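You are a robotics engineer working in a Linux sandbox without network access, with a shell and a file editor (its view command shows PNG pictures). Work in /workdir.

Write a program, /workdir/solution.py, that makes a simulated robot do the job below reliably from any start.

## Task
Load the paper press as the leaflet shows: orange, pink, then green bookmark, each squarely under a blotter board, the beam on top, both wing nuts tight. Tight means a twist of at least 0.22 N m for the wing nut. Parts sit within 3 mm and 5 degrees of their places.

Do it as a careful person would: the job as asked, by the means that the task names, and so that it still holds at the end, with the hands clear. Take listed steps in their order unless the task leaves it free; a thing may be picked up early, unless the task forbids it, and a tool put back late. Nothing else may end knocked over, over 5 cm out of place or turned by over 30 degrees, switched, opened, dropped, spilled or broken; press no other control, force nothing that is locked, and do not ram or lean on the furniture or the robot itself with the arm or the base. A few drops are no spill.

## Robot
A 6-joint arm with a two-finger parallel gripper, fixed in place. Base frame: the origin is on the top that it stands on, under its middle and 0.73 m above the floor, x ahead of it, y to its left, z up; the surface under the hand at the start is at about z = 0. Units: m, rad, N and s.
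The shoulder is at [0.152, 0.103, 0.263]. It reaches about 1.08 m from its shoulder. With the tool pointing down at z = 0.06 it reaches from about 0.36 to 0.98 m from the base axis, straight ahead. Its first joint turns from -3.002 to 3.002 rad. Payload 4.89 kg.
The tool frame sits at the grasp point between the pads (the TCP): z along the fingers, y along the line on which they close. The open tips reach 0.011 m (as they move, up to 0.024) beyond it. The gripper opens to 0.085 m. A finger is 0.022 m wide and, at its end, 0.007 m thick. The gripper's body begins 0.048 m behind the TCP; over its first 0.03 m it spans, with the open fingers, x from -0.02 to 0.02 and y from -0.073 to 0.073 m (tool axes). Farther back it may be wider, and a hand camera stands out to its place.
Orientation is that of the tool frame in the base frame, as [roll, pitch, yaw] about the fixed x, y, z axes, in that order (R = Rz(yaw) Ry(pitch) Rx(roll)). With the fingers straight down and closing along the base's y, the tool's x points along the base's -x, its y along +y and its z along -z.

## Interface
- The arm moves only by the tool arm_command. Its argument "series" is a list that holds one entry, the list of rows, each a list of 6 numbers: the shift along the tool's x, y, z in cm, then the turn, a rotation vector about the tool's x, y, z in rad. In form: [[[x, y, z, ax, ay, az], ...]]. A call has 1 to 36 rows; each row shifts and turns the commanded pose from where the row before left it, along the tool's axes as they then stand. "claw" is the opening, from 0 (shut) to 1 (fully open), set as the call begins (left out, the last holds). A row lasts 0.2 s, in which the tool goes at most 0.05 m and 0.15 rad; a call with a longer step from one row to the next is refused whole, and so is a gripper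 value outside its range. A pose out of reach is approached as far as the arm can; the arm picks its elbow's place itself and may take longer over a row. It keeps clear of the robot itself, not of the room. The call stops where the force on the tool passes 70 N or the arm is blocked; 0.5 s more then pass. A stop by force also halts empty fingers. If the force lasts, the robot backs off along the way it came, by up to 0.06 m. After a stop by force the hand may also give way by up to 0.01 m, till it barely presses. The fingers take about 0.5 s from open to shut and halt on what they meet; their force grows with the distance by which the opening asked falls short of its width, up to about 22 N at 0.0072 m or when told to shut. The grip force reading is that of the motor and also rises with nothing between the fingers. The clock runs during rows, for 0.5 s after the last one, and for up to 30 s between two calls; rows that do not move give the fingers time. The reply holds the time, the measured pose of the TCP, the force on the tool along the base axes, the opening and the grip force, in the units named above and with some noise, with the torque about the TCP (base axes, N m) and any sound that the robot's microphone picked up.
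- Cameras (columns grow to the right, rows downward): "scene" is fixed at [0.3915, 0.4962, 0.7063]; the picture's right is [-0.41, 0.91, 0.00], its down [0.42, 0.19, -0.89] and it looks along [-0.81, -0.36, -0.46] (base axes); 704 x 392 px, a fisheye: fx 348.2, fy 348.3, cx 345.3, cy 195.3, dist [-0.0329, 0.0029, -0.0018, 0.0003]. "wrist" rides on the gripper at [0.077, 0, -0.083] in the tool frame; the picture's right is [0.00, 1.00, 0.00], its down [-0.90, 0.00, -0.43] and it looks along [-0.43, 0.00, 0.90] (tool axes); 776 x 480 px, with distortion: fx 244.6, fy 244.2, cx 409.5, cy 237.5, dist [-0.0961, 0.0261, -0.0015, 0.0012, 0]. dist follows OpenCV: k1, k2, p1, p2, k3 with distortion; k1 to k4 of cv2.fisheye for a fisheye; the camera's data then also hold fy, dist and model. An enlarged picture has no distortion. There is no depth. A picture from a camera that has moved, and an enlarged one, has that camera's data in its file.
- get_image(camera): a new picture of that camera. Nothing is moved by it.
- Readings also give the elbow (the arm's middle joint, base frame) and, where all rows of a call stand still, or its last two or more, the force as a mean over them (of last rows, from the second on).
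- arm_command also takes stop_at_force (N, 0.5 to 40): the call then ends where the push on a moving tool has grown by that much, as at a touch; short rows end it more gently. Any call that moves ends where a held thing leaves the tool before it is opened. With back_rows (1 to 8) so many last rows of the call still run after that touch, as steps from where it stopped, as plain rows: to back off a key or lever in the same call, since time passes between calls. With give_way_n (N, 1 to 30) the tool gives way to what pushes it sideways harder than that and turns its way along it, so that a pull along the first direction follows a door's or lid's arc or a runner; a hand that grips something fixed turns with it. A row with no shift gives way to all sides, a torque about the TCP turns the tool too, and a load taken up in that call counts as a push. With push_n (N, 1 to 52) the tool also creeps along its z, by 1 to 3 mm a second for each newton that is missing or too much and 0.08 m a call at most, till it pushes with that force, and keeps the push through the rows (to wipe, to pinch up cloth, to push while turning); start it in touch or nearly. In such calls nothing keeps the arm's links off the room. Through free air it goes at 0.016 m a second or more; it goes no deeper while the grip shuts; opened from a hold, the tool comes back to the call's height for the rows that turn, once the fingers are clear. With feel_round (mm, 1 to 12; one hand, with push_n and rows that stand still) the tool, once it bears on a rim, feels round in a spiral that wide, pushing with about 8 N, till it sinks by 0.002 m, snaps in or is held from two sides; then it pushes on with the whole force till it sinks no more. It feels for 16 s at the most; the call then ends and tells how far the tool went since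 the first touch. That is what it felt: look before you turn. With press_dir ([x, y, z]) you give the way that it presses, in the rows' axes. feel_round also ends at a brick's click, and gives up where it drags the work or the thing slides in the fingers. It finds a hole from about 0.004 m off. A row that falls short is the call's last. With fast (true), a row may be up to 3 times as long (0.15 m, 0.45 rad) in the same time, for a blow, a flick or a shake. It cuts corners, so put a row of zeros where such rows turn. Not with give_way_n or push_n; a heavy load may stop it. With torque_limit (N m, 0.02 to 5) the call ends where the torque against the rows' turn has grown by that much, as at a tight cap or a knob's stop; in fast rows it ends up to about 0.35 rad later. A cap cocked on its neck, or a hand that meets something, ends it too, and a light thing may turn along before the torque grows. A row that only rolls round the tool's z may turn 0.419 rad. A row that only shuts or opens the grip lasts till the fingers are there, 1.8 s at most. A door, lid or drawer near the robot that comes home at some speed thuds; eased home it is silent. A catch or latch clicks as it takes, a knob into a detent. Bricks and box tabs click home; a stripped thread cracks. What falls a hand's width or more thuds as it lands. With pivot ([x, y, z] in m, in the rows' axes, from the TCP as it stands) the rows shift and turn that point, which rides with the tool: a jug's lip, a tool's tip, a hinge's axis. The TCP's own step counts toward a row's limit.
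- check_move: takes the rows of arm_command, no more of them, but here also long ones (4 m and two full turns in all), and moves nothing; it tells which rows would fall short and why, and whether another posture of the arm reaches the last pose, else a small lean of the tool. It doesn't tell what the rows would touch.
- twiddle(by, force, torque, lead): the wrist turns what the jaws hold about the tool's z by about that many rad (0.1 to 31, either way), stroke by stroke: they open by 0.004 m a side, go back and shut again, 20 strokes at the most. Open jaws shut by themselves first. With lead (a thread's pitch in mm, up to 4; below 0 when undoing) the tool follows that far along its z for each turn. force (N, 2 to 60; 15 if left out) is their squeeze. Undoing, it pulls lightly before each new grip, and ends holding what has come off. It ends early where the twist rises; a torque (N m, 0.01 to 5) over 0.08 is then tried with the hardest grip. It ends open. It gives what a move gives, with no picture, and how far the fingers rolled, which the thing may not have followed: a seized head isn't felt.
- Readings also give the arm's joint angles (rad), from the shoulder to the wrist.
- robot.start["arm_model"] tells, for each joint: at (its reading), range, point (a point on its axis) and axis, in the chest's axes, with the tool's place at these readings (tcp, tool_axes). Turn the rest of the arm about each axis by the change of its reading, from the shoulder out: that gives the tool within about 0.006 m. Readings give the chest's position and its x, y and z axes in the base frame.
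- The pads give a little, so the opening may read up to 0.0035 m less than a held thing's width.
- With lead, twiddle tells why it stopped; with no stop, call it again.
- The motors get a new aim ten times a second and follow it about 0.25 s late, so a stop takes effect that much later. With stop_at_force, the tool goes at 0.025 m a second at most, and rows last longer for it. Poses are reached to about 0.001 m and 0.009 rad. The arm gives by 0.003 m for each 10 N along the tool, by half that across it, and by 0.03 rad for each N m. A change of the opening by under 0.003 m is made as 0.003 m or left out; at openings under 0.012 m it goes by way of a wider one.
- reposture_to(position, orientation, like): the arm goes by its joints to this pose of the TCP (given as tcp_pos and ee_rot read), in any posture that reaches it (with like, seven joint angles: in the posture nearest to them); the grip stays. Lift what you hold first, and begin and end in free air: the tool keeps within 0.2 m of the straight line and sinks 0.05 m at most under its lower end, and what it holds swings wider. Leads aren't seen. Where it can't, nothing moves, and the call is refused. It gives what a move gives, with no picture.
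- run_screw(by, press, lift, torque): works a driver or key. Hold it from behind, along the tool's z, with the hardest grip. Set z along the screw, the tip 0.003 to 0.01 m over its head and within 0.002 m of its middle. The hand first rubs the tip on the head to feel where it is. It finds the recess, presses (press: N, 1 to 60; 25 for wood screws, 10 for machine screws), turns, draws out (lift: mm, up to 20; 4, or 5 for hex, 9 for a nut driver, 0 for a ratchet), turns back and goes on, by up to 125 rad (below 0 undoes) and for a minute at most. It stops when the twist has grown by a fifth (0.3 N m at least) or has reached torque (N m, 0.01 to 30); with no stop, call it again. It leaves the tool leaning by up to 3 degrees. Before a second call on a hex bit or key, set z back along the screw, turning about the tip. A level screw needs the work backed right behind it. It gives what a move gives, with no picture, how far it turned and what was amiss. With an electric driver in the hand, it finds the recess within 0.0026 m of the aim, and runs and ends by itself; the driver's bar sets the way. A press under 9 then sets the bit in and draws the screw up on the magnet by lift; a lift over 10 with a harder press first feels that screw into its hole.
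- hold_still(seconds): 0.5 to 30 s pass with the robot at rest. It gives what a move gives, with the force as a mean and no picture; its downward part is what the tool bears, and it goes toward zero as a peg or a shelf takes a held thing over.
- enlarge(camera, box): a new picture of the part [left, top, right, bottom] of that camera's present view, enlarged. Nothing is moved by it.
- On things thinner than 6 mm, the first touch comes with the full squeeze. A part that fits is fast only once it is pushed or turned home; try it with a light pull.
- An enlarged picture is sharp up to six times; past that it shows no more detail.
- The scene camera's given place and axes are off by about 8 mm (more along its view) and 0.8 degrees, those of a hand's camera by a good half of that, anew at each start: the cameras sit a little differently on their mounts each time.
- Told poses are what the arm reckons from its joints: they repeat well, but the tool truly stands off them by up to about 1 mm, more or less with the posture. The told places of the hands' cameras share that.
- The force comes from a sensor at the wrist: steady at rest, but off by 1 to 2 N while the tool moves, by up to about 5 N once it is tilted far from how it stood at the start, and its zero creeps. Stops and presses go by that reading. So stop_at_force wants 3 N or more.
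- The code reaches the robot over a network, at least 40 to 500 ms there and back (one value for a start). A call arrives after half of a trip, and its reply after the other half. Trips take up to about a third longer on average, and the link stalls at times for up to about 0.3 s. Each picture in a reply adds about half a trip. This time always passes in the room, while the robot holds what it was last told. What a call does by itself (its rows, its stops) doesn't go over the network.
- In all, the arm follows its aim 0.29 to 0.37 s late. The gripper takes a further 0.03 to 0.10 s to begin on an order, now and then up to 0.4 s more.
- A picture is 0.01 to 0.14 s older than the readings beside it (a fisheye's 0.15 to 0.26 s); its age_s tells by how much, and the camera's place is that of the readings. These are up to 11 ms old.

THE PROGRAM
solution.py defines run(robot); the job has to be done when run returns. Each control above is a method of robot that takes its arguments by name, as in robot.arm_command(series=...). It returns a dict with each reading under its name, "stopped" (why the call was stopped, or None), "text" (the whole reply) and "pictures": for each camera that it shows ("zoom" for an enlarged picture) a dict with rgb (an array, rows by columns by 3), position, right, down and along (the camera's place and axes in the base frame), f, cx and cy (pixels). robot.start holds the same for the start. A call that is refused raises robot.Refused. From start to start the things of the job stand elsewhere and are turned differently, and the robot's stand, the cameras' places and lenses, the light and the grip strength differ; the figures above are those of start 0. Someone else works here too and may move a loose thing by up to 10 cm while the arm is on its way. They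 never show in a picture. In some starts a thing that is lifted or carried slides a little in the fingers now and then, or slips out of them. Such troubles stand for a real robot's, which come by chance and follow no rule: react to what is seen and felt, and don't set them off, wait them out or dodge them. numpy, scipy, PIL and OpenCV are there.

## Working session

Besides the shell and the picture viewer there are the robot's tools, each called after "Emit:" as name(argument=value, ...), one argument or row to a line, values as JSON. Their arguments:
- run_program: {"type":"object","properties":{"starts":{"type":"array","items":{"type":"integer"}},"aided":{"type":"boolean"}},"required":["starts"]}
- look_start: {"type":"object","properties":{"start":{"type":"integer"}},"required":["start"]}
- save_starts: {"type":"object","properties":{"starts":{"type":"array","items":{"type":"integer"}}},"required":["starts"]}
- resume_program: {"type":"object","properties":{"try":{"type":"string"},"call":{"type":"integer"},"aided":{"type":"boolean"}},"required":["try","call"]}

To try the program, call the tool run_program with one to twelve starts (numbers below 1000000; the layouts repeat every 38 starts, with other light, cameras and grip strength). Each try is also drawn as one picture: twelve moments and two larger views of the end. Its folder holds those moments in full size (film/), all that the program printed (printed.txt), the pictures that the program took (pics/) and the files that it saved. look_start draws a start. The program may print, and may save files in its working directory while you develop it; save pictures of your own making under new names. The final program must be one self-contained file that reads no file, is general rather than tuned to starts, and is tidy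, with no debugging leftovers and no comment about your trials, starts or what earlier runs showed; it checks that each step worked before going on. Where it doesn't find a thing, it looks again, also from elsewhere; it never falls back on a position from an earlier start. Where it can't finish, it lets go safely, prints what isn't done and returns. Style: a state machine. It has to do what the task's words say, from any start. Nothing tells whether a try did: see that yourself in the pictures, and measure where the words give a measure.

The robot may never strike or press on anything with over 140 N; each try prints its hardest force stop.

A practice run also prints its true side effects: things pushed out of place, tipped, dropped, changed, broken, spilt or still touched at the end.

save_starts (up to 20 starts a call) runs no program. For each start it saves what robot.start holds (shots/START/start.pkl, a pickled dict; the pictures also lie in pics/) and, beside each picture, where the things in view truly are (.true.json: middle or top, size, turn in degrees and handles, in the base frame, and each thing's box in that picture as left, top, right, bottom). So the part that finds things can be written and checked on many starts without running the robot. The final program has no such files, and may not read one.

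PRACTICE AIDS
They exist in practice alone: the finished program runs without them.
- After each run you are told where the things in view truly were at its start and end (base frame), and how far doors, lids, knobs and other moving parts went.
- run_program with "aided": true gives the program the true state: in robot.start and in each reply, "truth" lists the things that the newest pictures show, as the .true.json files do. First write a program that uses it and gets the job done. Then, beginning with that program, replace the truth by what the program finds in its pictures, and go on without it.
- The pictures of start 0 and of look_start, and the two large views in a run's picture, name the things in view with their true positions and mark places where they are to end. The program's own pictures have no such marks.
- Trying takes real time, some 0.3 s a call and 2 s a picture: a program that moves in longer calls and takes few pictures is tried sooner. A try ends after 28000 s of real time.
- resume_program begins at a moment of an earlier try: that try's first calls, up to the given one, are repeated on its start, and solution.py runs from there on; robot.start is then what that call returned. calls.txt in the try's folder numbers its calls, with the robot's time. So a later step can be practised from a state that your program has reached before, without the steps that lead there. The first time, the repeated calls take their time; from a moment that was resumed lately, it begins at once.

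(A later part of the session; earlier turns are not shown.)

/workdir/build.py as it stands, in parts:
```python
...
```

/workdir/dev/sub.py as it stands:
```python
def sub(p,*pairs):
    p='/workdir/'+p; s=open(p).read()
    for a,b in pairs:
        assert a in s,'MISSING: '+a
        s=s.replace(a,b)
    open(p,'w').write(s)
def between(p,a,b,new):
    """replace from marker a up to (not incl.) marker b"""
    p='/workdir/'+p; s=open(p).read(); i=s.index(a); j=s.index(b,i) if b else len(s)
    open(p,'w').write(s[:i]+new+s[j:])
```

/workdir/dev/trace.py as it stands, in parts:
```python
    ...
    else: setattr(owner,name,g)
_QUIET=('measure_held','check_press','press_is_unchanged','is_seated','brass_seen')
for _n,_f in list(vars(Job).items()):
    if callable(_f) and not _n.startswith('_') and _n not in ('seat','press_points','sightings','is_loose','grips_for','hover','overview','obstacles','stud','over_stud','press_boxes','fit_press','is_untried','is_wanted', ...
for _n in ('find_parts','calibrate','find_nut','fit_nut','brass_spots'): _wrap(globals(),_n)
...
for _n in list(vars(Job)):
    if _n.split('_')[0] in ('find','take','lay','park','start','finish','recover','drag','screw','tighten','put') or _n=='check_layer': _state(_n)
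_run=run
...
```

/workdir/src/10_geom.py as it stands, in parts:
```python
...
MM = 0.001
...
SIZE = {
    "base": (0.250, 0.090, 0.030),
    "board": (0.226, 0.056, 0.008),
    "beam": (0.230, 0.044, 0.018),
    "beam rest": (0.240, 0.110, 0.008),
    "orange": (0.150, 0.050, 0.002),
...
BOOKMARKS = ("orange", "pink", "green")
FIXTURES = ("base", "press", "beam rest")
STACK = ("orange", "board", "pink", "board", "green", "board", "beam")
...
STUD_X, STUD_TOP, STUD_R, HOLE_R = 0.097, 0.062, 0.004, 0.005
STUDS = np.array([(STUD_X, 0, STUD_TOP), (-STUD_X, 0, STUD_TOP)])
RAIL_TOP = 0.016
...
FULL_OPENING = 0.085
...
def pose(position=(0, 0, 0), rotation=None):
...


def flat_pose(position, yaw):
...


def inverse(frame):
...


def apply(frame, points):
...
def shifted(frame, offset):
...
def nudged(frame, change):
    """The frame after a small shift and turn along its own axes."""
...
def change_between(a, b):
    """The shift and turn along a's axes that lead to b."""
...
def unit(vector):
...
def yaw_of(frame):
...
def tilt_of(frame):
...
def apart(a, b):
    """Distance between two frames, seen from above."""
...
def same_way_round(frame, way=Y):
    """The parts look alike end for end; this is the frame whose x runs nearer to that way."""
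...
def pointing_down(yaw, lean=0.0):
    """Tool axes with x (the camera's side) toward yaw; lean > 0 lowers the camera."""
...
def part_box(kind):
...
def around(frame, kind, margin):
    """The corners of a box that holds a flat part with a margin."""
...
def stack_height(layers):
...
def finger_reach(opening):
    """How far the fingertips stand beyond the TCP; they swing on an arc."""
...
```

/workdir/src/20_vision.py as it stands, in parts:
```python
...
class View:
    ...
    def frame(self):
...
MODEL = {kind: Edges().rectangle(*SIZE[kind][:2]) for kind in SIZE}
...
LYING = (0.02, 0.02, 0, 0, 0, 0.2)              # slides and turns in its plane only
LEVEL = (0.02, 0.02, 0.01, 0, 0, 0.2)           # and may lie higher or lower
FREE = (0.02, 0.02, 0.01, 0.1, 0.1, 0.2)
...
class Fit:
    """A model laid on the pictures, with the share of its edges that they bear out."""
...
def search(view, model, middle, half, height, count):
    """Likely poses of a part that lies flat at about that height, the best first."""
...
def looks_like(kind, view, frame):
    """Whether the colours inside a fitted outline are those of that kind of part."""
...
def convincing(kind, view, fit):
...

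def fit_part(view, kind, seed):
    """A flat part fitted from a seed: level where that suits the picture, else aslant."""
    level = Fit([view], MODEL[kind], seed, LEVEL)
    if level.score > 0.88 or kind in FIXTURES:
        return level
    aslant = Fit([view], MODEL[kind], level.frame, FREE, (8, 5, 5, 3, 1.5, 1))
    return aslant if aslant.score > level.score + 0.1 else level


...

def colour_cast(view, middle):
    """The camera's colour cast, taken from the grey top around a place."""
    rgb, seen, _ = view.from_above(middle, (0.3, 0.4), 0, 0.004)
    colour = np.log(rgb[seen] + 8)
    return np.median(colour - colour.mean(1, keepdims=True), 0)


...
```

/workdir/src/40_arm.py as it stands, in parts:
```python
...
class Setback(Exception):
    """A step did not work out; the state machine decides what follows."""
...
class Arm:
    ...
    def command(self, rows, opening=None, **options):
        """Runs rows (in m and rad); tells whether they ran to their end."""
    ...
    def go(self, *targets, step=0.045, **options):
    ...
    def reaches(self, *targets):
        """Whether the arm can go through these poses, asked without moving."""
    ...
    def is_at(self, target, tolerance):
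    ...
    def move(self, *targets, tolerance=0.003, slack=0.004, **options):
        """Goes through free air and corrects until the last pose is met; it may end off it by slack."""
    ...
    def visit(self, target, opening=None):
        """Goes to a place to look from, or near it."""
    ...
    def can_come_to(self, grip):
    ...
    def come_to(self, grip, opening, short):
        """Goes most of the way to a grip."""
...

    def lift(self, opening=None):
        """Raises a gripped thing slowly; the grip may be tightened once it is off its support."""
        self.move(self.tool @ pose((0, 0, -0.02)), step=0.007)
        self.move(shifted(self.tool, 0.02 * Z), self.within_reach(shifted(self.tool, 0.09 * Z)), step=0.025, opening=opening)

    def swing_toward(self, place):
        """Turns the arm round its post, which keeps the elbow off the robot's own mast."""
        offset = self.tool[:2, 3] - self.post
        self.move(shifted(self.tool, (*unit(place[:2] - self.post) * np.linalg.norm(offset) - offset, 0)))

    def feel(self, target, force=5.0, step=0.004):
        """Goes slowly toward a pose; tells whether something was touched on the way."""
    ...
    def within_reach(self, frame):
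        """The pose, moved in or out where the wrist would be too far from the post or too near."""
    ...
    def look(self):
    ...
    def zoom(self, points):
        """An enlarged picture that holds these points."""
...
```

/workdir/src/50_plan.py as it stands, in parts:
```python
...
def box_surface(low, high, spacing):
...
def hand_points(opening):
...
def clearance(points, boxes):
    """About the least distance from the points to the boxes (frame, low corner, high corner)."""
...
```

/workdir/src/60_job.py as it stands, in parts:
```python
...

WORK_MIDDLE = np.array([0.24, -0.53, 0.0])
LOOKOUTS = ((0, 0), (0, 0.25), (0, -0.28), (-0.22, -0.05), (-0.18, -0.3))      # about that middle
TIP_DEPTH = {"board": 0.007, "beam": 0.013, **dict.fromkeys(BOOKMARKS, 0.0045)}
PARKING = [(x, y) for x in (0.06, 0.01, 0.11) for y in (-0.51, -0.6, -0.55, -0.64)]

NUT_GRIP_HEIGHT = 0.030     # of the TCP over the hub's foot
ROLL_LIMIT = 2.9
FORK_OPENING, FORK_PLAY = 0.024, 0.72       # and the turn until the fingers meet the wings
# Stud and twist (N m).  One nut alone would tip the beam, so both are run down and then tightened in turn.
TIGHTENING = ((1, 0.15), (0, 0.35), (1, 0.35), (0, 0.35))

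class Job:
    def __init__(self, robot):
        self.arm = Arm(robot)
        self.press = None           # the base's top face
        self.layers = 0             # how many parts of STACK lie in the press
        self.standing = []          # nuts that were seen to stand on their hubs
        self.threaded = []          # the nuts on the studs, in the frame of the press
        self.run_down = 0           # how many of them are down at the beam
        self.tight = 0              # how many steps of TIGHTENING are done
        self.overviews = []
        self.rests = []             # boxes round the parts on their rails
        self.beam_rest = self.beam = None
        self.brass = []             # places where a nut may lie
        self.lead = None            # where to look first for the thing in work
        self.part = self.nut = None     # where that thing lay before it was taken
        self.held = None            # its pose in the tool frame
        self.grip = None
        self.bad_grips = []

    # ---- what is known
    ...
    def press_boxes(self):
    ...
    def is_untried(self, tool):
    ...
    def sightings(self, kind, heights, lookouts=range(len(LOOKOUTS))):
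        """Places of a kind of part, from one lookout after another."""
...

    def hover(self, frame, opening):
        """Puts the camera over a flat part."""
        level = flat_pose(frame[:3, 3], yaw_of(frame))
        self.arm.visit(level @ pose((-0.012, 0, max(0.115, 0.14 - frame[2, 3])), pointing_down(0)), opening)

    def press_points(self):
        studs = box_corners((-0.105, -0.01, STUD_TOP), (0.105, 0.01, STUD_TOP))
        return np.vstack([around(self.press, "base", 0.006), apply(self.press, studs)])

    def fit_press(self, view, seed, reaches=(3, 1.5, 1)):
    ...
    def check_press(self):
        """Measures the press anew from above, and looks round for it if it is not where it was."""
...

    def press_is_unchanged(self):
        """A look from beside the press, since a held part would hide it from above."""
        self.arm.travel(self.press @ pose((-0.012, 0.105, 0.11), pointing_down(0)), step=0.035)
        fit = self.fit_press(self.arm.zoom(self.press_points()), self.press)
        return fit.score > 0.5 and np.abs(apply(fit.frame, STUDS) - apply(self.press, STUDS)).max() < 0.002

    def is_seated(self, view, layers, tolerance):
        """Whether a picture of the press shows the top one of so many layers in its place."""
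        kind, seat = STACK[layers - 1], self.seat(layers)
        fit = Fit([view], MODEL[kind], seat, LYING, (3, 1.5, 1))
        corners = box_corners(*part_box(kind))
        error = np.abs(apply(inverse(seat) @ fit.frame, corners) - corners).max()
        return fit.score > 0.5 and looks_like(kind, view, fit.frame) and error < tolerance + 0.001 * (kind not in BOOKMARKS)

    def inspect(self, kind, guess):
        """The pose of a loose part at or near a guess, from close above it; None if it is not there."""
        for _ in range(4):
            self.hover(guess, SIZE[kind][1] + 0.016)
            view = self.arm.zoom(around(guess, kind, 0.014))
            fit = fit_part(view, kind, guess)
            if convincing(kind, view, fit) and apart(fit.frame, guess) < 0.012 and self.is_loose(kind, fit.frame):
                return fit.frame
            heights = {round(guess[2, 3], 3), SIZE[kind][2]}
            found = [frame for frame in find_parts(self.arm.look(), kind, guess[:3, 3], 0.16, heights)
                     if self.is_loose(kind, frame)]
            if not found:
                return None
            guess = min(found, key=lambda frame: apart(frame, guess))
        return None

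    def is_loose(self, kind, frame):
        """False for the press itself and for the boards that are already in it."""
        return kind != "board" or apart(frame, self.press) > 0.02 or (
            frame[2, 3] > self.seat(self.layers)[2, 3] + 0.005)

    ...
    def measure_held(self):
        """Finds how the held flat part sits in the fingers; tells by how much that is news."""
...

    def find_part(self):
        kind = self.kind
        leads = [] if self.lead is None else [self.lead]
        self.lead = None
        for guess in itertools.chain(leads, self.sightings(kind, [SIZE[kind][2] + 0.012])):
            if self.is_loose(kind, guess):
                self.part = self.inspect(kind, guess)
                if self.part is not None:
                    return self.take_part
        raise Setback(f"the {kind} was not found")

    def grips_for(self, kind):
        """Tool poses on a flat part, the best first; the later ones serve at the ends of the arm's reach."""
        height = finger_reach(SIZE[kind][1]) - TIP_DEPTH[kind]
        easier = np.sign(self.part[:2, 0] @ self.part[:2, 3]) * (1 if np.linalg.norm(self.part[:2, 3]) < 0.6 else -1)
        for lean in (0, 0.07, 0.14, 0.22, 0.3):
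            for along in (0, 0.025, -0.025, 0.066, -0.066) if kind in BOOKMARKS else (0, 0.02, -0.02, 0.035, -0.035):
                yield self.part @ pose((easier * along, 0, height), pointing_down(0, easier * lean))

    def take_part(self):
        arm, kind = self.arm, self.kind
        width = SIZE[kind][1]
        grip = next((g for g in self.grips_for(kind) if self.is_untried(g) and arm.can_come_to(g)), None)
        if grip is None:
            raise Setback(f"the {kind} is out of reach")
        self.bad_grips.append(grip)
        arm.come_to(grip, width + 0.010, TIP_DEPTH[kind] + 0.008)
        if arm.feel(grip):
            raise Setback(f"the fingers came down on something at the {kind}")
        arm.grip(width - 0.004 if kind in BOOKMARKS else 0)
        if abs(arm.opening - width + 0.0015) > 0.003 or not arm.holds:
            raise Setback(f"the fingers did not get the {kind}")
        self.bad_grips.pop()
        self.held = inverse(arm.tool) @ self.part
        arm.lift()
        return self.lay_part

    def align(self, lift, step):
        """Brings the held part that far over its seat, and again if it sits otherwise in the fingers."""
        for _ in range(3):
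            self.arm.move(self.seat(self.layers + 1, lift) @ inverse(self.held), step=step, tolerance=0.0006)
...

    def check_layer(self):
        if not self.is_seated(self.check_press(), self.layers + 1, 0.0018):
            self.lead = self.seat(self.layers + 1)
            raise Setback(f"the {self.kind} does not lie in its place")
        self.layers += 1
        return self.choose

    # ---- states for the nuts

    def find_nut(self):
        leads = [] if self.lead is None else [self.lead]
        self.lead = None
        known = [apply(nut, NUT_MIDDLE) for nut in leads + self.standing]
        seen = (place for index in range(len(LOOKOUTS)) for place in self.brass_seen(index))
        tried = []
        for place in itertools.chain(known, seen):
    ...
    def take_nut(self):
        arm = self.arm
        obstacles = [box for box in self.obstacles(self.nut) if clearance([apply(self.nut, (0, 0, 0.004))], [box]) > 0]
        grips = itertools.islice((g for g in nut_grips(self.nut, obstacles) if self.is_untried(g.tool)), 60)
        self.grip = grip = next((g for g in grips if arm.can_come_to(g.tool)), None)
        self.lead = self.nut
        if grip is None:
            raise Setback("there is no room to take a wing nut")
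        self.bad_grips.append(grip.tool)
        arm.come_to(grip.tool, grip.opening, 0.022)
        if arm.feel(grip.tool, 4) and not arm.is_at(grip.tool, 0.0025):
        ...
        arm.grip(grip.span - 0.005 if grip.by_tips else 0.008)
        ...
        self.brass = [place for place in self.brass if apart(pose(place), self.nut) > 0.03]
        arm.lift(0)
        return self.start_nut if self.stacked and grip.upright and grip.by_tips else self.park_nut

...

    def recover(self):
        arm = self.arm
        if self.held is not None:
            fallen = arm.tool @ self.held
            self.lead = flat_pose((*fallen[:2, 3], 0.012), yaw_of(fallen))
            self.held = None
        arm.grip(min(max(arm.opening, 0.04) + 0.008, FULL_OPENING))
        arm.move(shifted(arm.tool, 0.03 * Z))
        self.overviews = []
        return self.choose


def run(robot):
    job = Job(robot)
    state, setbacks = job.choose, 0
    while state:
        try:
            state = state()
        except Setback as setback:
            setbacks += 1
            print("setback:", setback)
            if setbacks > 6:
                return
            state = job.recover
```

View /workdir/pics/m.png

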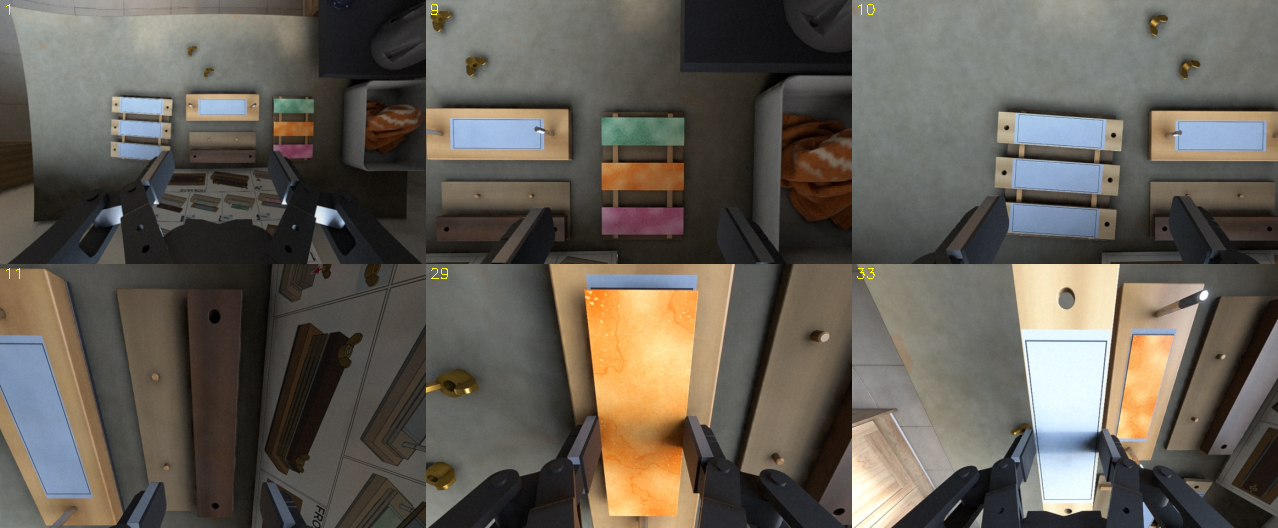

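```bash
cd /workdir && cp -r src dev/src_v1 && cat > dev/e1.py <<'EOF'
exec(open('/workdir/dev/sub.py').read())
# ---------------- vision
between('src/20_vision.py','def fit_part(','def colour_cast(','''def fit_part(views, kind, seed):
    """A flat part fitted from a seed: level where that suits the pictures, else aslant."""
    level = Fit(views, MODEL[kind], seed, LEVEL)
    if level.score > 0.88 or kind in FIXTURES:
        return level
    aslant = Fit(views, MODEL[kind], level.frame, FREE, (8, 5, 5, 3, 1.5, 1))
    return aslant if aslant.score > level.score + 0.1 else level


def find_parts(view, kind, middle, half, heights):
    """All parts of a kind that the picture shows around a place, the clearest first."""
    fits = [fit_part([view], kind, seed) for height in heights
            for seed in search(view, MODEL[kind], np.asarray(middle), half, height, 12)
            if looks_like(kind, view, seed)]
    distinct = []
    for fit in sorted(fits, key=lambda fit: -fit.score):
        if (convincing(kind, view, fit) and -0.006 < fit.frame[2, 3] < 0.11
                and all(apart(fit.frame, other) > 0.025 for other in distinct)):
            distinct.append(same_way_round(fit.frame))
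    return distinct


''')
# ---------------- arm
between('src/40_arm.py','    def lift(self','    def swing_toward','''    def lift(self, height):
        """Raises a gripped thing gently, and no further if it is caught."""
        if self.feel(shifted(self.tool, height * Z), 9, 0.005):
            raise Setback("the part is caught and cannot be lifted")

''')
# ---------------- job
between('src/60_job.py','WORK_MIDDLE =','NUT_GRIP_HEIGHT','''WORK_MIDDLE = np.array([0.24, -0.53, 0.0])
LOOKOUTS = ((0, 0), (0, 0.25), (0, -0.28), (-0.22, -0.05), (-0.18, -0.3))      # about that middle
PARKING = [(x, y) for x in (0.05, 0.0, 0.1) for y in (-0.52, -0.6, -0.56, -0.64)]

TIP_DEPTH = {"board": 0.007, "beam": 0.013, **dict.fromkeys(BOOKMARKS, 0.0045)}
PINCH_LEAN = -0.5       # on a flat support, only the corners of leaning fingertips get hold of a bookmark
LANE = 0.105            # how far beside the press's middle line the parts are carried
CARRY_LIFT = 0.016      # and how far above their seats

''')
sub('src/60_job.py',
('''        self.grip = None
        self.bad_grips = []
''','''        self.origin = None          # the tool's pose as it was taken
        self.grip = None
        self.bad_grips = []
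        self.setbacks = 0           # since the last progress
        self.reviewed = False       # whether the press was seen from above after a doubt
'''))
between('src/60_job.py','    def hover(','    def press_points','''    def hover(self, frame, aside, opening):
        """Puts the camera over a flat part, or that far to its side."""
        level = flat_pose(frame[:3, 3], yaw_of(frame))
        self.arm.visit(level @ pose((-0.012, aside, max(0.115, 0.14 - frame[2, 3])), pointing_down(0)), opening)

''')
between('src/60_job.py','    def press_is_unchanged','    def is_loose','''    def press_is_unchanged(self):
        """A look from beside the press, since a held part would hide it from above."""
        view = self.arm.zoom(self.press_points())
        fit = self.fit_press(view, self.press)
        moved = np.abs(apply(fit.frame, STUDS) - apply(self.press, STUDS)).max()
        return fit.score > 0.5 and moved < 0.002 and (self.layers == 0 or self.is_seated(view, self.layers, 0.003))

    def is_seated(self, view, layers, tolerance):
        """Whether a picture of the press shows the top one of so many layers in its place."""
        kind, seat = STACK[layers - 1], self.seat(layers)
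        fit = Fit([view], MODEL[kind], seat, LYING, (3, 1.5, 1))
        error = change_between(seat, fit.frame)
        return (fit.score > 0.5 and looks_like(kind, view, fit.frame)
                and np.linalg.norm(error[:2]) < tolerance and abs(error[5]) < 0.045)

    def inspect(self, kind, guess):
        """The pose of a loose part at or near a guess, from close above it; None if it is not there."""
        for _ in range(4):
            views = []
            for aside in (0.045, 0):
                self.hover(guess, aside, SIZE[kind][1] + 0.016)
                views.append(self.arm.zoom(around(guess, kind, 0.014)))
            fit = fit_part(views, kind, guess)
            if convincing(kind, views[-1], fit) and apart(fit.frame, guess) < 0.012 and self.is_loose(kind, fit.frame):
                return fit.frame
            heights = {round(guess[2, 3], 3), SIZE[kind][2]}
            found = [frame for frame in find_parts(self.arm.look(), kind, guess[:3, 3], 0.16, heights)
                     if self.is_loose(kind, frame)]
            if not found:
                return None
            guess = min(found, key=lambda frame: apart(frame, guess))
        return None

''')
between('src/60_job.py','    def find_part(self)','    # ---- states for the nuts','''    def find_part(self):
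        kind = self.kind
        leads = [] if self.lead is None else [self.lead]
        self.lead = None
        for guess in itertools.chain(leads, self.sightings(kind, [SIZE[kind][2] + 0.012])):
            if self.is_loose(kind, guess):
                self.part = self.inspect(kind, guess)
                if self.part is not None:
                    return self.take_part
        raise Setback(f"the {kind} was not found")

    def grips_for(self, kind):
        """Tool poses on the part that leave the hand room there and in the press, the best first."""
        _, width, thickness = SIZE[kind]
        leans = (0, 0.08, 0.16, -0.16, 0.3, -0.3)
        if kind in BOOKMARKS:
            on_rails = abs(self.part[2, 3] - RAIL_TOP - thickness) < 0.003 and tilt_of(self.part) < 0.05
            leans = (0, -0.25) * on_rails + (PINCH_LEAN, PINCH_LEAN - 0.2)
        hand = hand_points(width + 0.010)
        for heading, lean, along in itertools.product((0, np.pi), leans, (0, 0.025, -0.025)):
            tips = pose((along, 0, 0.007 * abs(np.sin(lean)) - TIP_DEPTH[kind]), pointing_down(0, lean))
            grip = tips @ pose((0, 0, -finger_reach(width)))
            here = self.part @ flat_pose((0, 0, 0), heading) @ grip
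            if all(clearance(apply(shifted(tool, 0.007 * Z), hand), self.press_boxes()) > 0.001
                   for tool in (here, self.seat(self.layers + 1) @ grip)):
                yield here

    def take_part(self):
        arm, kind = self.arm, self.kind
        width = SIZE[kind][1]
        self.lead = self.part
        grip = next((g for g in self.grips_for(kind) if self.is_untried(g) and arm.can_come_to(g)), None)
        if grip is None or len(self.bad_grips) >= 2:
            return self.drag_part
        self.bad_grips.append(grip)
        arm.come_to(grip, width + 0.010, TIP_DEPTH[kind] + 0.012)
        if arm.feel(grip, 4) and not arm.is_at(grip, 0.005):
            raise Setback(f"the fingers came down on something at the {kind}")
        arm.grip(width - 0.004 if kind in BOOKMARKS else 0)
        if abs(arm.opening - width + 0.0015) > 0.003 or not arm.holds:
            raise Setback(f"the fingers did not get the {kind}")
        self.origin = arm.tool
        self.held = inverse(arm.tool) @ same_way_round(self.part, arm.tool[:3, 0])
        arm.lift(0.02)
        self.bad_grips = []
        self.measure_held()
        return self.carry_part

    def drag_part(self):
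        """Slides a part that cannot be gripped under the shut fingertips: down its slope, or out from the press."""
        arm, sideways = self.arm, self.part[:3, 1]
        if abs(sideways[2]) > 0.1:
            way = unit(sideways * (1, 1, 0)) * -np.sign(sideways[2])
        else:
            way = self.press[:3, 1] * self.side_of(self.part)
        top = pose(self.part[:3, 3] + finger_reach(0) * Z, pointing_down(yaw_of(self.part)))
        self.bad_grips = []
        arm.come_to(top, 0, 0.015)
        if not arm.feel(shifted(top, -0.008 * Z), 3.5):
            raise Setback(f"the fingertips did not meet the {self.kind}")
        arm.go(shifted(arm.tool, 0.045 * way), step=0.002, push_n=4)
        arm.move(shifted(arm.tool, 0.03 * Z))
        self.lead = shifted(self.part, 0.045 * way)
        self.overviews = []
        return self.find_part

    def side_of(self, frame):
        """1 for the open side of the press, -1 for a place alongside it on the beam's side."""
        along, across, _ = apply(inverse(self.press), frame[:3, 3])
        return -1 if across < -0.03 and abs(along) < 0.18 else 1

    def way_clear(self, frames):
        """Whether the held part and the hand miss the press on a way through these poses of the part."""
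        points = np.vstack([box_surface(*part_box(self.kind), 0.006),
                            apply(inverse(self.held), hand_points(round(self.arm.opening, 3)))])
        return all(clearance(apply(nudged(a, t * change_between(a, b)), points), self.press_boxes()) > 0.005
                   for a, b in zip(frames, frames[1:]) for t in np.linspace(0, 1, 15))

    def carry(self, goal):
        """Takes the held part to a pose: round the press and low, so that a slip does no harm; else over it."""
        arm, start = self.arm, self.arm.tool @ self.held
        ends = [apply(inverse(self.press), frame[:3, 3]) for frame in (start, goal)]
        past_stud = STUD_X + 0.012 + SIZE[self.kind][0] / 2
        corner = (np.clip(max(ends[0][0], ends[1][0], key=abs), -past_stud, past_stud),
                  max(ends[0][1], ends[1][1], key=lambda across: across * self.side_of(start)))
        low = max(self.seat(self.layers + 1, CARRY_LIFT)[2, 3], start[2, 3])
        high = self.press[2, 3] + STUD_TOP + 0.012 + SIZE[self.kind][2] + 0.12 * np.sin(tilt_of(start))
        for height, corners in ((low, [self.press @ pose((*corner, 0))]), (max(high, low), [])):
            frames = [shifted(frame, Z * (height - frame[2, 3])) for frame in (start, *corners, goal)]
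            way = [arm.within_reach(frame @ inverse(self.held)) for frame in frames]
            if self.way_clear([tool @ self.held for tool in way]) and arm.reaches(*way):
                break
        if not corners:
            arm.lift(height - start[2, 3])
        arm.move(*way, goal @ inverse(self.held))

    def in_lane(self, frame, height):
        """The place beside the press, on this frame's side, for a part whose top is that high."""
        place = self.press @ pose((0, LANE * self.side_of(frame), 0))
        return shifted(place, Z * (height - place[2, 3]))

    def carry_part(self):
        self.carry(self.in_lane(self.part, self.seat(self.layers + 1, CARRY_LIFT)[2, 3]))
        if not self.reviewed and not self.press_is_unchanged():
            self.reviewed = True
            raise Setback("the press is not as it was left")
        self.measure_held()
        return self.lay_part

    def seated_tool(self, lift=0.0, offset=(0, 0, 0)):
        """The tool's pose with the held part that far over its seat."""
        return shifted(self.seat(self.layers + 1, lift), offset) @ inverse(self.held)

    def align(self, lift, offset=(0, 0, 0), *by_way_of):
        """Brings the held part that far over its seat, and again if it sits otherwise in the fingers."""
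        for _ in range(3):
            self.arm.move(*by_way_of, self.seated_tool(lift, offset), tolerance=0.0006)
            by_way_of = ()
            if self.measure_held() < 0.0007:
                return

    def thread_part(self):
        """Gets the holes of the held part over the studs."""
        arm, over_studs = self.arm, STUD_TOP - stack_height(self.layers)
        for offset in PROBES:
            above = self.seated_tool(over_studs + 0.012)
            self.align(over_studs + 0.004, offset, shifted(arm.tool, Z * max(above[2, 3] - arm.tool[2, 3], 0)), above)
            entered = self.seated_tool(over_studs - 0.006, offset)
            if any(not arm.feel(entered, force, 0.002) for force in (3.5, 4.5)) and self.measure_held() < 0.002:
                return
        raise Setback(f"the {self.kind} caught on a stud")

    def lay_part(self):
        arm, kind = self.arm, self.kind
        if kind in BOOKMARKS:
            self.align(0.008, (0, 0, 0), self.seated_tool(CARRY_LIFT))
        else:
            self.thread_part()
        seated = self.seated_tool()
        for force in (4, 6, 8, 10):
            arm.feel(shifted(seated, -0.002 * Z), force)
            if arm.tool[2, 3] - seated[2, 3] < (0.006 if kind in BOOKMARKS else 0.003):
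                break
        self.let_go(SIZE[kind][1] + 0.014)
        return self.check_layer

    def let_go(self, opening):
        self.arm.command([(0, 0, -0.0005, 0, 0, 0)])
        self.arm.grip(opening)
        self.held = None

    def check_layer(self):
        self.reviewed = False
        if not self.is_seated(self.check_press(), self.layers + 1, 0.002 if self.kind in BOOKMARKS else 0.003):
            self.lead = self.seat(self.layers + 1)
            raise Setback(f"the {self.kind} does not lie in its place")
        self.layers += 1
        self.lead, self.setbacks = None, 0
        return self.choose

    def put_back(self):
        """Sets the held part down where it came from, or beside the press if it came from on top of it."""
        arm, place = self.arm, self.origin @ self.held
        if place[2, 3] > 0.03 or tilt_of(place) > 0.05:
            place = self.in_lane(place, SIZE[self.kind][2])
        if apart(arm.tool @ self.held, place) > 0.01:
            self.carry(shifted(place, 0.02 * Z))
        arm.feel(shifted(place, -0.002 * Z) @ inverse(self.held), 4)
        self.let_go(SIZE[self.kind][1] + 0.014)
        self.lead = place
        return self.review_stack

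    def review_stack(self):
        """With nothing else on the press, makes sure that the last layer is still in its place."""
        view = self.check_press()
        if self.layers and not self.is_seated(view, self.layers, 0.0025):
            self.layers -= 1
            self.lead, self.reviewed = self.seat(self.layers + 1), False
        return self.choose

''')
sub('src/60_job.py',
('''NUT_GRIP_HEIGHT = 0.030''','''PROBES = MM * np.array([(0, 0, 0), (0, 0, 0), (1.2, 0, 0), (-1.2, 0, 0), (0, 1.2, 0), (0, -1.2, 0)])

NUT_GRIP_HEIGHT = 0.030'''),
('TIGHTENING = ((1, 0.15), (0, 0.35), (1, 0.35), (0, 0.35))','TIGHTENING = ((1, 0.15), (0, 0.3), (1, 0.4), (0, 0.4), (1, 0.4))'),
('        arm.lift(0)\n','''        arm.move(arm.tool @ pose((0, 0, -0.02)), step=0.007)
        arm.move(shifted(arm.tool, 0.02 * Z), step=0.02, opening=0)
'''))
between('src/60_job.py','    def recover(self)',None,'''    def recover(self):
        """Gets the hand free after a setback."""
        arm = self.arm
        self.overviews = []
        was_part = self.held is not None and self.nut is None
        if self.held is not None and arm.holds and not self.putting_down:
            self.putting_down = True
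            return self.put_back if was_part else self.park_nut
        self.putting_down = False
        if self.held is not None:
            fallen = arm.tool @ self.held
            self.lead = flat_pose((*fallen[:2, 3], 0.012), yaw_of(fallen))
            self.held = None
        arm.grip(min(max(arm.opening, 0.04) + 0.008, FULL_OPENING))
        arm.move(shifted(arm.tool, 0.03 * Z))
        return self.check_layer if was_part and apart(arm.tool, self.press) < 0.08 else self.choose


def run(robot):
    job = Job(robot)
    state = job.choose
    while state:
        try:
            state = state()
        except Setback as setback:
            job.setbacks += 1
            print("setback:", setback)
            if job.setbacks > 6:
                return
            state = job.recover
''')
sub('src/60_job.py',
('''        self.setbacks = 0           #''','''        self.putting_down = False
        self.setbacks = 0           #'''),
('''        self.lead = self.part
        grip = next''','''        self.lead, self.nut, self.putting_down = self.part, None, False
        grip = next'''))
sub('dev/trace.py',("'drag','screw'","'drag','carry_part','review','screw'"),("or _n=='check_layer'","or _n in ('check_layer','carry_part')"),("'parking_poses','let_go')","'parking_poses','let_go','side_of','in_lane','seated_tool')"),
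("_QUIET=('measure_held',","_QUIET=('way_clear','measure_held',"))
EOF
python dev/e1.py && python build.py dev/trace.py
```

```text
1719 lines
```

Emit:
run_program(
  starts=[1,11,0,14],
  aided=true,
)

```text
start 1: the program ran to its end; ended at 186 s after 109 calls; force stops 0; side effects: none; picture: runs/032_start1/film.png
truly, at the start (base frame, m): press base middle [0.241, -0.544, 0.046], turned -92.0 degrees; orange bookmark middle [0.317, -0.272, 0.017], turned -94.0 degrees; blotter board middle [0.227, -0.818, 0.02], turned -87.0 degrees; pink bookmark middle [0.399, -0.278, 0.017], turned -94.0 degrees; blotter board middle [0.309, -0.814, 0.02], turned -87.0 degrees; green bookmark middle [0.235, -0.266, 0.017], turned -94.0 degrees; blotter board middle [0.391, -0.811, 0.02], turned -87.0 degrees; press beam middle [0.415, -0.53, 0.017], turned -90.0 degrees; wing nut middle [0.144, -0.603, 0.009], turned -23.0 degrees; wing nut middle [0.117, -0.386, 0.009], turned -23.0 degrees; bookmark rest middle [0.317, -0.272, 0.008], turned -94.0 degrees; press leaflet middle [0.556, -0.534, 0.133], turned -89.0 degrees; orange t-shirt middle [0.301, 0.053, 0.036], its own corners (two of the hem, then the upper outer ends) [[0.305, -0.026, 0.005], [0.297, 0.046, 0.005], [0.399, 0.102, 0.005], [0.224, -0.002, 0.005]], the middle of its top edge [0.324, 0.137, 0.009], 21% lying open; shirt basket middle [0.31, 0.05, 0.043], turned 0.0 degrees; beam rest middle [0.385, -0.53, 0.008], turned -90.0 degrees
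truly, at the end (base frame, m): press base middle [0.241, -0.544, 0.046], turned -92.0 degrees; orange bookmark middle [0.317, -0.272, 0.017], turned -94.0 degrees; blotter board middle [0.227, -0.818, 0.02], turned -87.0 degrees; pink bookmark middle [0.399, -0.278, 0.017], turned -94.0 degrees; blotter board middle [0.309, -0.814, 0.02], turned -87.0 degrees; green bookmark middle [0.235, -0.266, 0.017], turned -94.0 degrees; blotter board middle [0.391, -0.811, 0.02], turned -87.0 degrees; press beam middle [0.415, -0.53, 0.017], turned -90.0 degrees; wing nut middle [0.14, -0.603, 0.011], turned -48.0 degrees; wing nut middle [0.05, -0.607, 0.011], turned -177.0 degrees; bookmark rest middle [0.317, -0.272, 0.008], turned -94.0 degrees; beam rest middle [0.385, -0.53, 0.008], turned -90.0 degrees; press leaflet middle [0.556, -0.534, 0.133], turned -89.0 degrees; orange t-shirt middle [0.301, 0.053, 0.036], its own corners (two of the hem, then the upper outer ends) [[0.305, -0.026, 0.005], [0.297, 0.046, 0.005], [0.399, 0.102, 0.005], [0.224, -0.002, 0.005]], the middle of its top edge [0.324, 0.137, 0.009], 21% lying open; shirt basket middle [0.31, 0.05, 0.043], turned 0.0 degrees
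setback: there is no room to set a wing nut down
setback: there is no room to set a wing nut down
setback: there is no room to set a wing nut down
setback: there is no room to set a wing nut down
xt((g for g in self.grips_for(kind) if self.is_untried(g) and arm.can_come_to(g)), None)
  File "solution.py", line 1266, in <genexpr>
    grip = next((g for g in self.grips_for(kind) if self.is_untried(g) and arm.can_come_to(g)), None)
                            ~~~~~~~~~~~~~~^^^^^^
  File "solution.py", line 1252, in grips_for
    leans = (0, -0.25) * on_rails + (PINCH_LEAN, PINCH_LEAN - 0.2)
            ~~~~~~~~~~~^~~~~~~~~~
TypeError: can't multiply sequence by non-int of type 'numpy.bool'

start 11: the program ran to its end; ended at 167 s after 90 calls; force stops 0; side effects: none; picture: runs/032_start11/film.png
truly, at the start (base frame, m): press base middle [0.256, -0.44, 0.046], turned -89.0 degrees; orange bookmark middle [0.294, -0.173, 0.017], turned -95.0 degrees; blotter board middle [0.219, -0.728, 0.02], turned -86.0 degrees; pink bookmark middle [0.376, -0.181, 0.017], turned -95.0 degrees; blotter board middle [0.301, -0.722, 0.02], turned -86.0 degrees; green bookmark middle [0.212, -0.166, 0.017], turned -95.0 degrees; blotter board middle [0.383, -0.716, 0.02], turned -86.0 degrees; press beam middle [0.419, -0.428, 0.017], turned -87.0 degrees; wing nut middle [0.135, -0.447, 0.009], turned 53.0 degrees; wing nut middle [0.07, -0.492, 0.009], turned -33.0 degrees; beam rest middle [0.389, -0.429, 0.008], turned -87.0 degrees; bookmark rest middle [0.294, -0.173, 0.008], turned -95.0 degrees
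truly, at the end (base frame, m): press base middle [0.256, -0.44, 0.046], turned -89.0 degrees; orange bookmark middle [0.294, -0.173, 0.017], turned -95.0 degrees; blotter board middle [0.219, -0.728, 0.02], turned -86.0 degrees; pink bookmark middle [0.376, -0.181, 0.017], turned -95.0 degrees; blotter board middle [0.301, -0.722, 0.02], turned -86.0 degrees; green bookmark middle [0.212, -0.166, 0.017], turned -95.0 degrees; blotter board middle [0.383, -0.716, 0.02], turned -86.0 degrees; press beam middle [0.419, -0.428, 0.017], turned -87.0 degrees; wing nut middle [0.05, -0.604, 0.011], turned 179.0 degrees; wing nut middle [0.024, -0.569, 0.011], turned -18.0 degrees; bookmark rest middle [0.294, -0.173, 0.008], turned -95.0 degrees; beam rest middle [0.389, -0.429, 0.008], turned -87.0 degrees; orange t-shirt middle [0.301, 0.153, 0.036], its own corners (two of the hem, then the upper outer ends) [[0.305, 0.074, 0.005], [0.297, 0.146, 0.005], [0.399, 0.202, 0.005], [0.224, 0.098, 0.005]], the middle of its top edge [0.324, 0.237, 0.009], 21% lying open; shirt basket middle [0.31, 0.15, 0.043], turned 0.0 degrees; press leaflet middle [0.562, -0.434, 0.133], turned -90.0 degrees
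setback: there is no room to set a wing nut down
setback: there is no room to set a wing nut down
xt((g for g in self.grips_for(kind) if self.is_untried(g) and arm.can_come_to(g)), None)
  File "solution.py", line 1266, in <genexpr>
    grip = next((g for g in self.grips_for(kind) if self.is_untried(g) and arm.can_come_to(g)), None)
                            ~~~~~~~~~~~~~~^^^^^^
  File "solution.py", line 1252, in grips_for
    leans = (0, -0.25) * on_rails + (PINCH_LEAN, PINCH_LEAN - 0.2)
            ~~~~~~~~~~~^~~~~~~~~~
TypeError: can't multiply sequence by non-int of type 'numpy.bool'

start 0: the program ran to its end; ended at 835 s after 533 calls; force stops 0; side effects: none; picture: runs/032_start0/film.png
truly, at the start (base frame, m): press base middle [0.251, -0.547, 0.046], turned -87.0 degrees; orange bookmark middle [0.302, -0.271, 0.017], turned -78.0 degrees; blotter board middle [0.208, -0.827, 0.02], turned -88.0 degrees; pink bookmark middle [0.383, -0.254, 0.017], turned -78.0 degrees; blotter board middle [0.289, -0.825, 0.02], turned -88.0 degrees; green bookmark middle [0.222, -0.288, 0.017], turned -78.0 degrees; blotter board middle [0.371, -0.822, 0.02], turned -88.0 degrees; press beam middle [0.416, -0.512, 0.017], turned -85.0 degrees; wing nut middle [0.352, -0.668, 0.009], turned -85.0 degrees; wing nut middle [0.09, -0.628, 0.009], turned -162.0 degrees; press leaflet middle [0.57, -0.558, 0.133], turned -91.0 degrees; bookmark rest middle [0.302, -0.271, 0.008], turned -78.0 degrees; beam rest middle [0.386, -0.514, 0.008], turned -85.0 degrees
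truly, at the end (base frame, m): press base middle [0.251, -0.547, 0.046], turned -87.0 degrees; orange bookmark middle [0.302, -0.271, 0.017], turned -78.0 degrees; blotter board middle [0.208, -0.827, 0.02], turned -88.0 degrees; pink bookmark middle [0.383, -0.254, 0.017], turned -78.0 degrees; blotter board middle [0.289, -0.825, 0.02], turned -88.0 degrees; green bookmark middle [0.222, -0.288, 0.017], turned -78.0 degrees; blotter board middle [0.371, -0.822, 0.02], turned -88.0 degrees; press beam middle [0.416, -0.512, 0.017], turned -85.0 degrees; wing nut middle [-0.048, -0.701, 0.011], turned -14.0 degrees; wing nut middle [0.051, -0.527, 0.011], turned 179.0 degrees; bookmark rest middle [0.302, -0.271, 0.008], turned -78.0 degrees; beam rest middle [0.386, -0.514, 0.008], turned -85.0 degrees; orange t-shirt middle [0.301, 0.053, 0.036], its own corners (two of the hem, then the upper outer ends) [[0.305, -0.026, 0.005], [0.297, 0.046, 0.005], [0.399, 0.102, 0.005], [0.224, -0.002, 0.005]], the middle of its top edge [0.324, 0.137, 0.009], 21% lying open; shirt basket middle [0.31, 0.05, 0.043], turned 0.0 degrees; press leaflet middle [0.57, -0.558, 0.133], turned -91.0 degrees
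setback: stopped in row 4: the held thing left the tool
setback: the part left the fingers
setback: stopped in row 6: the held thing left the tool
setback: stopped in row 2: the held thing left the tool
xt((g for g in self.grips_for(kind) if self.is_untried(g) and arm.can_come_to(g)), None)
  File "solution.py", line 1266, in <genexpr>
    grip = next((g for g in self.grips_for(kind) if self.is_untried(g) and arm.can_come_to(g)), None)
                            ~~~~~~~~~~~~~~^^^^^^
  File "solution.py", line 1252, in grips_for
    leans = (0, -0.25) * on_rails + (PINCH_LEAN, PINCH_LEAN - 0.2)
            ~~~~~~~~~~~^~~~~~~~~~
TypeError: can't multiply sequence by non-int of type 'numpy.bool'

start 14: the program ran to its end; ended at 136 s after 82 calls; force stops 0; side effects: none; picture: runs/032_start14/film.png
truly, at the start (base frame, m): press base middle [0.245, -0.598, 0.046], turned -89.0 degrees; orange bookmark middle [0.309, -0.336, 0.017], turned -94.0 degrees; blotter board middle [0.212, -0.873, 0.02], turned -95.0 degrees; pink bookmark middle [0.39, -0.342, 0.017], turned -94.0 degrees; blotter board middle [0.294, -0.88, 0.02], turned -95.0 degrees; green bookmark middle [0.227, -0.33, 0.017], turned -94.0 degrees; blotter board middle [0.375, -0.886, 0.02], turned -95.0 degrees; press beam middle [0.415, -0.58, 0.017], turned -90.0 degrees; wing nut middle [0.352, -0.552, 0.017], turned 70.0 degrees; wing nut middle [0.357, -0.63, 0.019], turned -90.0 degrees; bookmark rest middle [0.309, -0.336, 0.008], turned -94.0 degrees; press leaflet middle [0.564, -0.57, 0.133], turned -92.0 degrees; orange t-shirt middle [0.301, 0.003, 0.036], its own corners (two of the hem, then the upper outer ends) [[0.305, -0.076, 0.005], [0.297, -0.004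, 0.005], [0.399, 0.052, 0.005], [0.224, -0.052, 0.005]], the middle of its top edge [0.324, 0.087, 0.009], 21% lying open; shirt basket middle [0.31, 0.0, 0.043], turned 0.0 degrees; beam rest middle [0.385, -0.58, 0.008], turned -90.0 degrees
truly, at the end (base frame, m): press base middle [0.245, -0.598, 0.046], turned -89.0 degrees; orange bookmark middle [0.309, -0.336, 0.017], turned -94.0 degrees; blotter board middle [0.212, -0.873, 0.02], turned -95.0 degrees; pink bookmark middle [0.39, -0.342, 0.017], turned -94.0 degrees; blotter board middle [0.294, -0.88, 0.02], turned -95.0 degrees; green bookmark middle [0.227, -0.33, 0.017], turned -94.0 degrees; blotter board middle [0.375, -0.886, 0.02], turned -95.0 degrees; press beam middle [0.414, -0.584, 0.017], turned -90.0 degrees; wing nut middle [0.047, -0.522, 0.011], turned 171.0 degrees; wing nut middle [0.356, -0.635, 0.019], turned -90.0 degrees; bookmark rest middle [0.309, -0.336, 0.008], turned -94.0 degrees; beam rest middle [0.384, -0.584, 0.008], turned -90.0 degrees; press leaflet middle [0.564, -0.57, 0.133], turned -92.0 degrees; orange t-shirt middle [0.301, 0.003, 0.036], its own corners (two of the hem, then the upper outer ends) [[0.305, -0.076, 0.005], [0.297, -0.004, 0.005], [0.399, 0.052, 0.005], [0.224, -0.052, 0.005]], the middle of its top edge [0.324, 0.087, 0.009], 21% lying open; shirt basket middle [0.31, 0.0, 0.043], turned 0.0 degrees
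xt((g for g in self.grips_for(kind) if self.is_untried(g) and arm.can_come_to(g)), None)
  File "solution.py", line 1266, in <genexpr>
    grip = next((g for g in self.grips_for(kind) if self.is_untried(g) and arm.can_come_to(g)), None)
                            ~~~~~~~~~~~~~~^^^^^^
  File "solution.py", line 1252, in grips_for
    leans = (0, -0.25) * on_rails + (PINCH_LEAN, PINCH_LEAN - 0.2)
            ~~~~~~~~~~~^~~~~~~~~~
TypeError: can't multiply sequence by non-int of type 'numpy.bool'
```

```bash
cd /workdir && grep -v "^      #" runs/032_start0/log.txt | grep -v "^>\|< fit_nut\|brass_spots\|< find_nut Fit" | cut -c1-170 | head -90; grep "left the" runs/032_start0/log.txt | cut -c1-140
```

```text
== STATE find_press at call 0
  < find_parts [(247.4 -545.8 20.3|0.0 0.0 92.7) (250.0 -595.5 22.3|0.0 0.0 92.7) (285.6 -824.6 9.9|0.0 0.0 92.1) (245.5 -495.9 23.1|0.0 0.0 92.7) (203.3 -828.2 9.6|0.0 0
  < calibrate (251.7 -546.0 29.7|0.0 0.0 92.5)  (2.1s)
  < find_press survey  (3.7s)
  < find_parts [(290.4 -823.4 23.4|0.0 0.0 91.9) (208.4 -826.2 23.1|0.0 0.0 92.0) (372.3 -820.6 23.9|0.0 0.0 91.9)]  (1.8s)
  < find_parts [(303.1 -269.5 18.8|0.0 0.0 101.9)]  (1.3s)
  < find_parts [(383.1 -252.6 19.2|0.0 0.0 101.9)]  (1.1s)
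  < find_parts [(223.1 -286.4 18.2|0.0 0.0 101.9)]  (1.3s)
  < brass_seen [[  92. -628.   12.] [ 354. -666.   12.] [ 296. -280.   12.]]  (0.1s)
  < find_parts [(417.5 -510.7 24.6|0.0 0.0 94.4)]  (1.5s)
  < inspect (416.6 -511.3 24.5|0.0 0.0 94.6)  (0.2s)
  < survey choose  (7.4s)
== STATE find_nut at call 26
  < brass_seen [[  92. -628.   12.] [ 354. -666.   12.] [ 296. -280.   12.]]  (0.1s)
  < inspect_nut (93.1 -637.8 8.3|18.9 -119.8 -116.2)  (2.9s)
  < find_nut take_nut  (2.9s)
== STATE take_nut at call 32
  < take_nut park_nut tips True stands True span 0.0410 (87.5 -620.2 23.4|0.0 0.0 107.6) (0.7s)
== STATE park_nut at call 39
  < park_nut find_nut  (0.0s)
== STATE find_nut at call 46
  < inspect_nut (50.6 -526.1 0.0|0.0 0.0 -0.2)  (2.6s)
  < find_nut choose  (2.6s)
== STATE find_nut at call 52
  < brass_seen [[ 354. -666.   12.] [  52. -526.   12.] [ 298. -280.   12.]]  (0.1s)
  < inspect_nut (362.7 -665.9 8.3|72.4 -64.3 -67.0)  (2.8s)
  < find_nut take_nut  (2.9s)
== STATE take_nut at call 60
  < take_nut park_nut tips False stands False span 0.0221 (351.8 -666.9 25.2|0.0 0.0 95.0) (0.9s)
== STATE park_nut at call 67
  < park_nut find_nut  (0.0s)
== STATE find_nut at call 74
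  < inspect_nut (45.6 -609.1 8.3|-19.9 117.1 113.7)  (2.9s)
  < find_nut take_nut  (2.9s)
== STATE take_nut at call 80
  < take_nut park_nut tips True stands True span 0.0397 (46.0 -590.6 23.6|0.0 0.0 89.0) (0.7s)
== STATE park_nut at call 87
  ! park_nut SETBACK stopped in row 4: the held thing left the tool
== STATE recover at call 89
  < recover choose  (0.0s)
== STATE find_nut at call 91
  < inspect_nut (26.3 -624.7 13.3|-49.6 28.8 -53.7)  (5.4s)
  < find_nut take_nut  (5.4s)
== STATE take_nut at call 104
  < take_nut park_nut tips True stands True span 0.0411 (12.9 -632.7 23.4|0.0 0.0 -148.8) (0.7s)
== STATE park_nut at call 112
  < park_nut find_nut  (0.0s)
== STATE find_nut at call 119
  < inspect_nut (48.7 -592.6 13.1|-1.1 -83.8 157.1)  (2.5s)
  < find_nut take_nut  (2.5s)
== STATE take_nut at call 125
  < take_nut park_nut tips True stands True span 0.0410 (49.2 -576.8 23.4|0.0 0.0 87.9) (0.5s)
== STATE park_nut at call 132
  < park_nut find_nut  (0.0s)
== STATE find_nut at call 139
  < inspect_nut (49.0 -593.5 12.6|-2.5 -82.7 156.0)  (2.8s)
  < find_nut take_nut  (2.8s)
== STATE take_nut at call 145
  < take_nut park_nut tips True stands True span 0.0410 (50.0 -577.7 23.4|0.0 0.0 86.2) (0.6s)
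== STATE park_nut at call 152
  < park_nut find_nut  (0.0s)
== STATE find_nut at call 159
  < inspect_nut (49.2 -594.7 12.6|-4.8 -81.9 151.1)  (2.7s)
  < find_nut take_nut  (2.7s)
== STATE take_nut at call 165
  < take_nut park_nut tips True stands True span 0.0411 (51.5 -578.9 23.4|0.0 0.0 81.4) (0.6s)
== STATE park_nut at call 172
  < park_nut find_nut  (0.0s)
== STATE find_nut at call 179
  < inspect_nut (50.9 -594.1 13.2|-2.3 83.2 -157.4)  (2.9s)
  < find_nut take_nut  (2.9s)
== STATE take_nut at call 185
  < take_nut park_nut tips True stands True span 0.0410 (50.2 -578.3 23.4|0.0 0.0 92.4) (0.7s)
== STATE park_nut at call 192
  < park_nut find_nut  (0.0s)
== STATE find_nut at call 199
  < inspect_nut (50.0 -593.3 13.0|-1.7 -84.3 157.9)  (2.9s)
  < find_nut take_nut  (2.9s)
== STATE take_nut at call 205
  < take_nut park_nut tips True stands True span 0.0410 (50.5 -577.4 23.4|0.0 0.0 88.6) (0.7s)
== STATE park_nut at call 212
  < park_nut find_nut  (0.0s)
== STATE find_nut at call 219
  < inspect_nut (49.0 -594.3 13.2|-0.5 84.4 -158.6)  (2.8s)
  < find_nut take_nut  (2.8s)
== STATE take_nut at call 225
  < take_nut park_nut tips True stands True span 0.0410 (48.8 -578.5 23.4|0.0 0.0 90.5) (0.7s)
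== STATE park_nut at call 232
  ! park_nut SETBACK the part left the fingers
== STATE recover at call 236
      #89 t153.5 (49.9 -612.2 130.3|-0.2 0.0 89.8) w0.0 g18.2 F[-0.1  0.  -0.8] Tz0.020 q6 -0.23 stopped in row 4: the held thing left the t
  ! park_nut SETBACK stopped in row 4: the held thing left the tool
      #236 t382.4 (49.9 -612.3 28.9|53.5 -53.4 77.9) w2.0 g3.3 F[-2.  -2.6 -2.7] Tz-0.260 q6 -0.06 stopped in row 5: the held thing left the
  ! park_nut SETBACK the part left the fingers
      #482 t758.4 (49.8 -611.5 96.2|34.2 -34.0 85.4) w0.0 g17.6 F[-0.9 -1.5 -1.2] Tz-0.120 q6 -0.14 stopped in row 6: the held thing left th
  ! park_nut SETBACK stopped in row 6: the held thing left the tool
      #519 t812.5 (-80.3 -703.0 63.7|-0.3 -0.3 -163.3) w0.0 g18.0 F[-0.1 -0.1 -0.8] Tz-0.010 q6 -2.25 stopped in row 2: the held thing left 
  ! take_nut SETBACK stopped in row 2: the held thing left the tool
```

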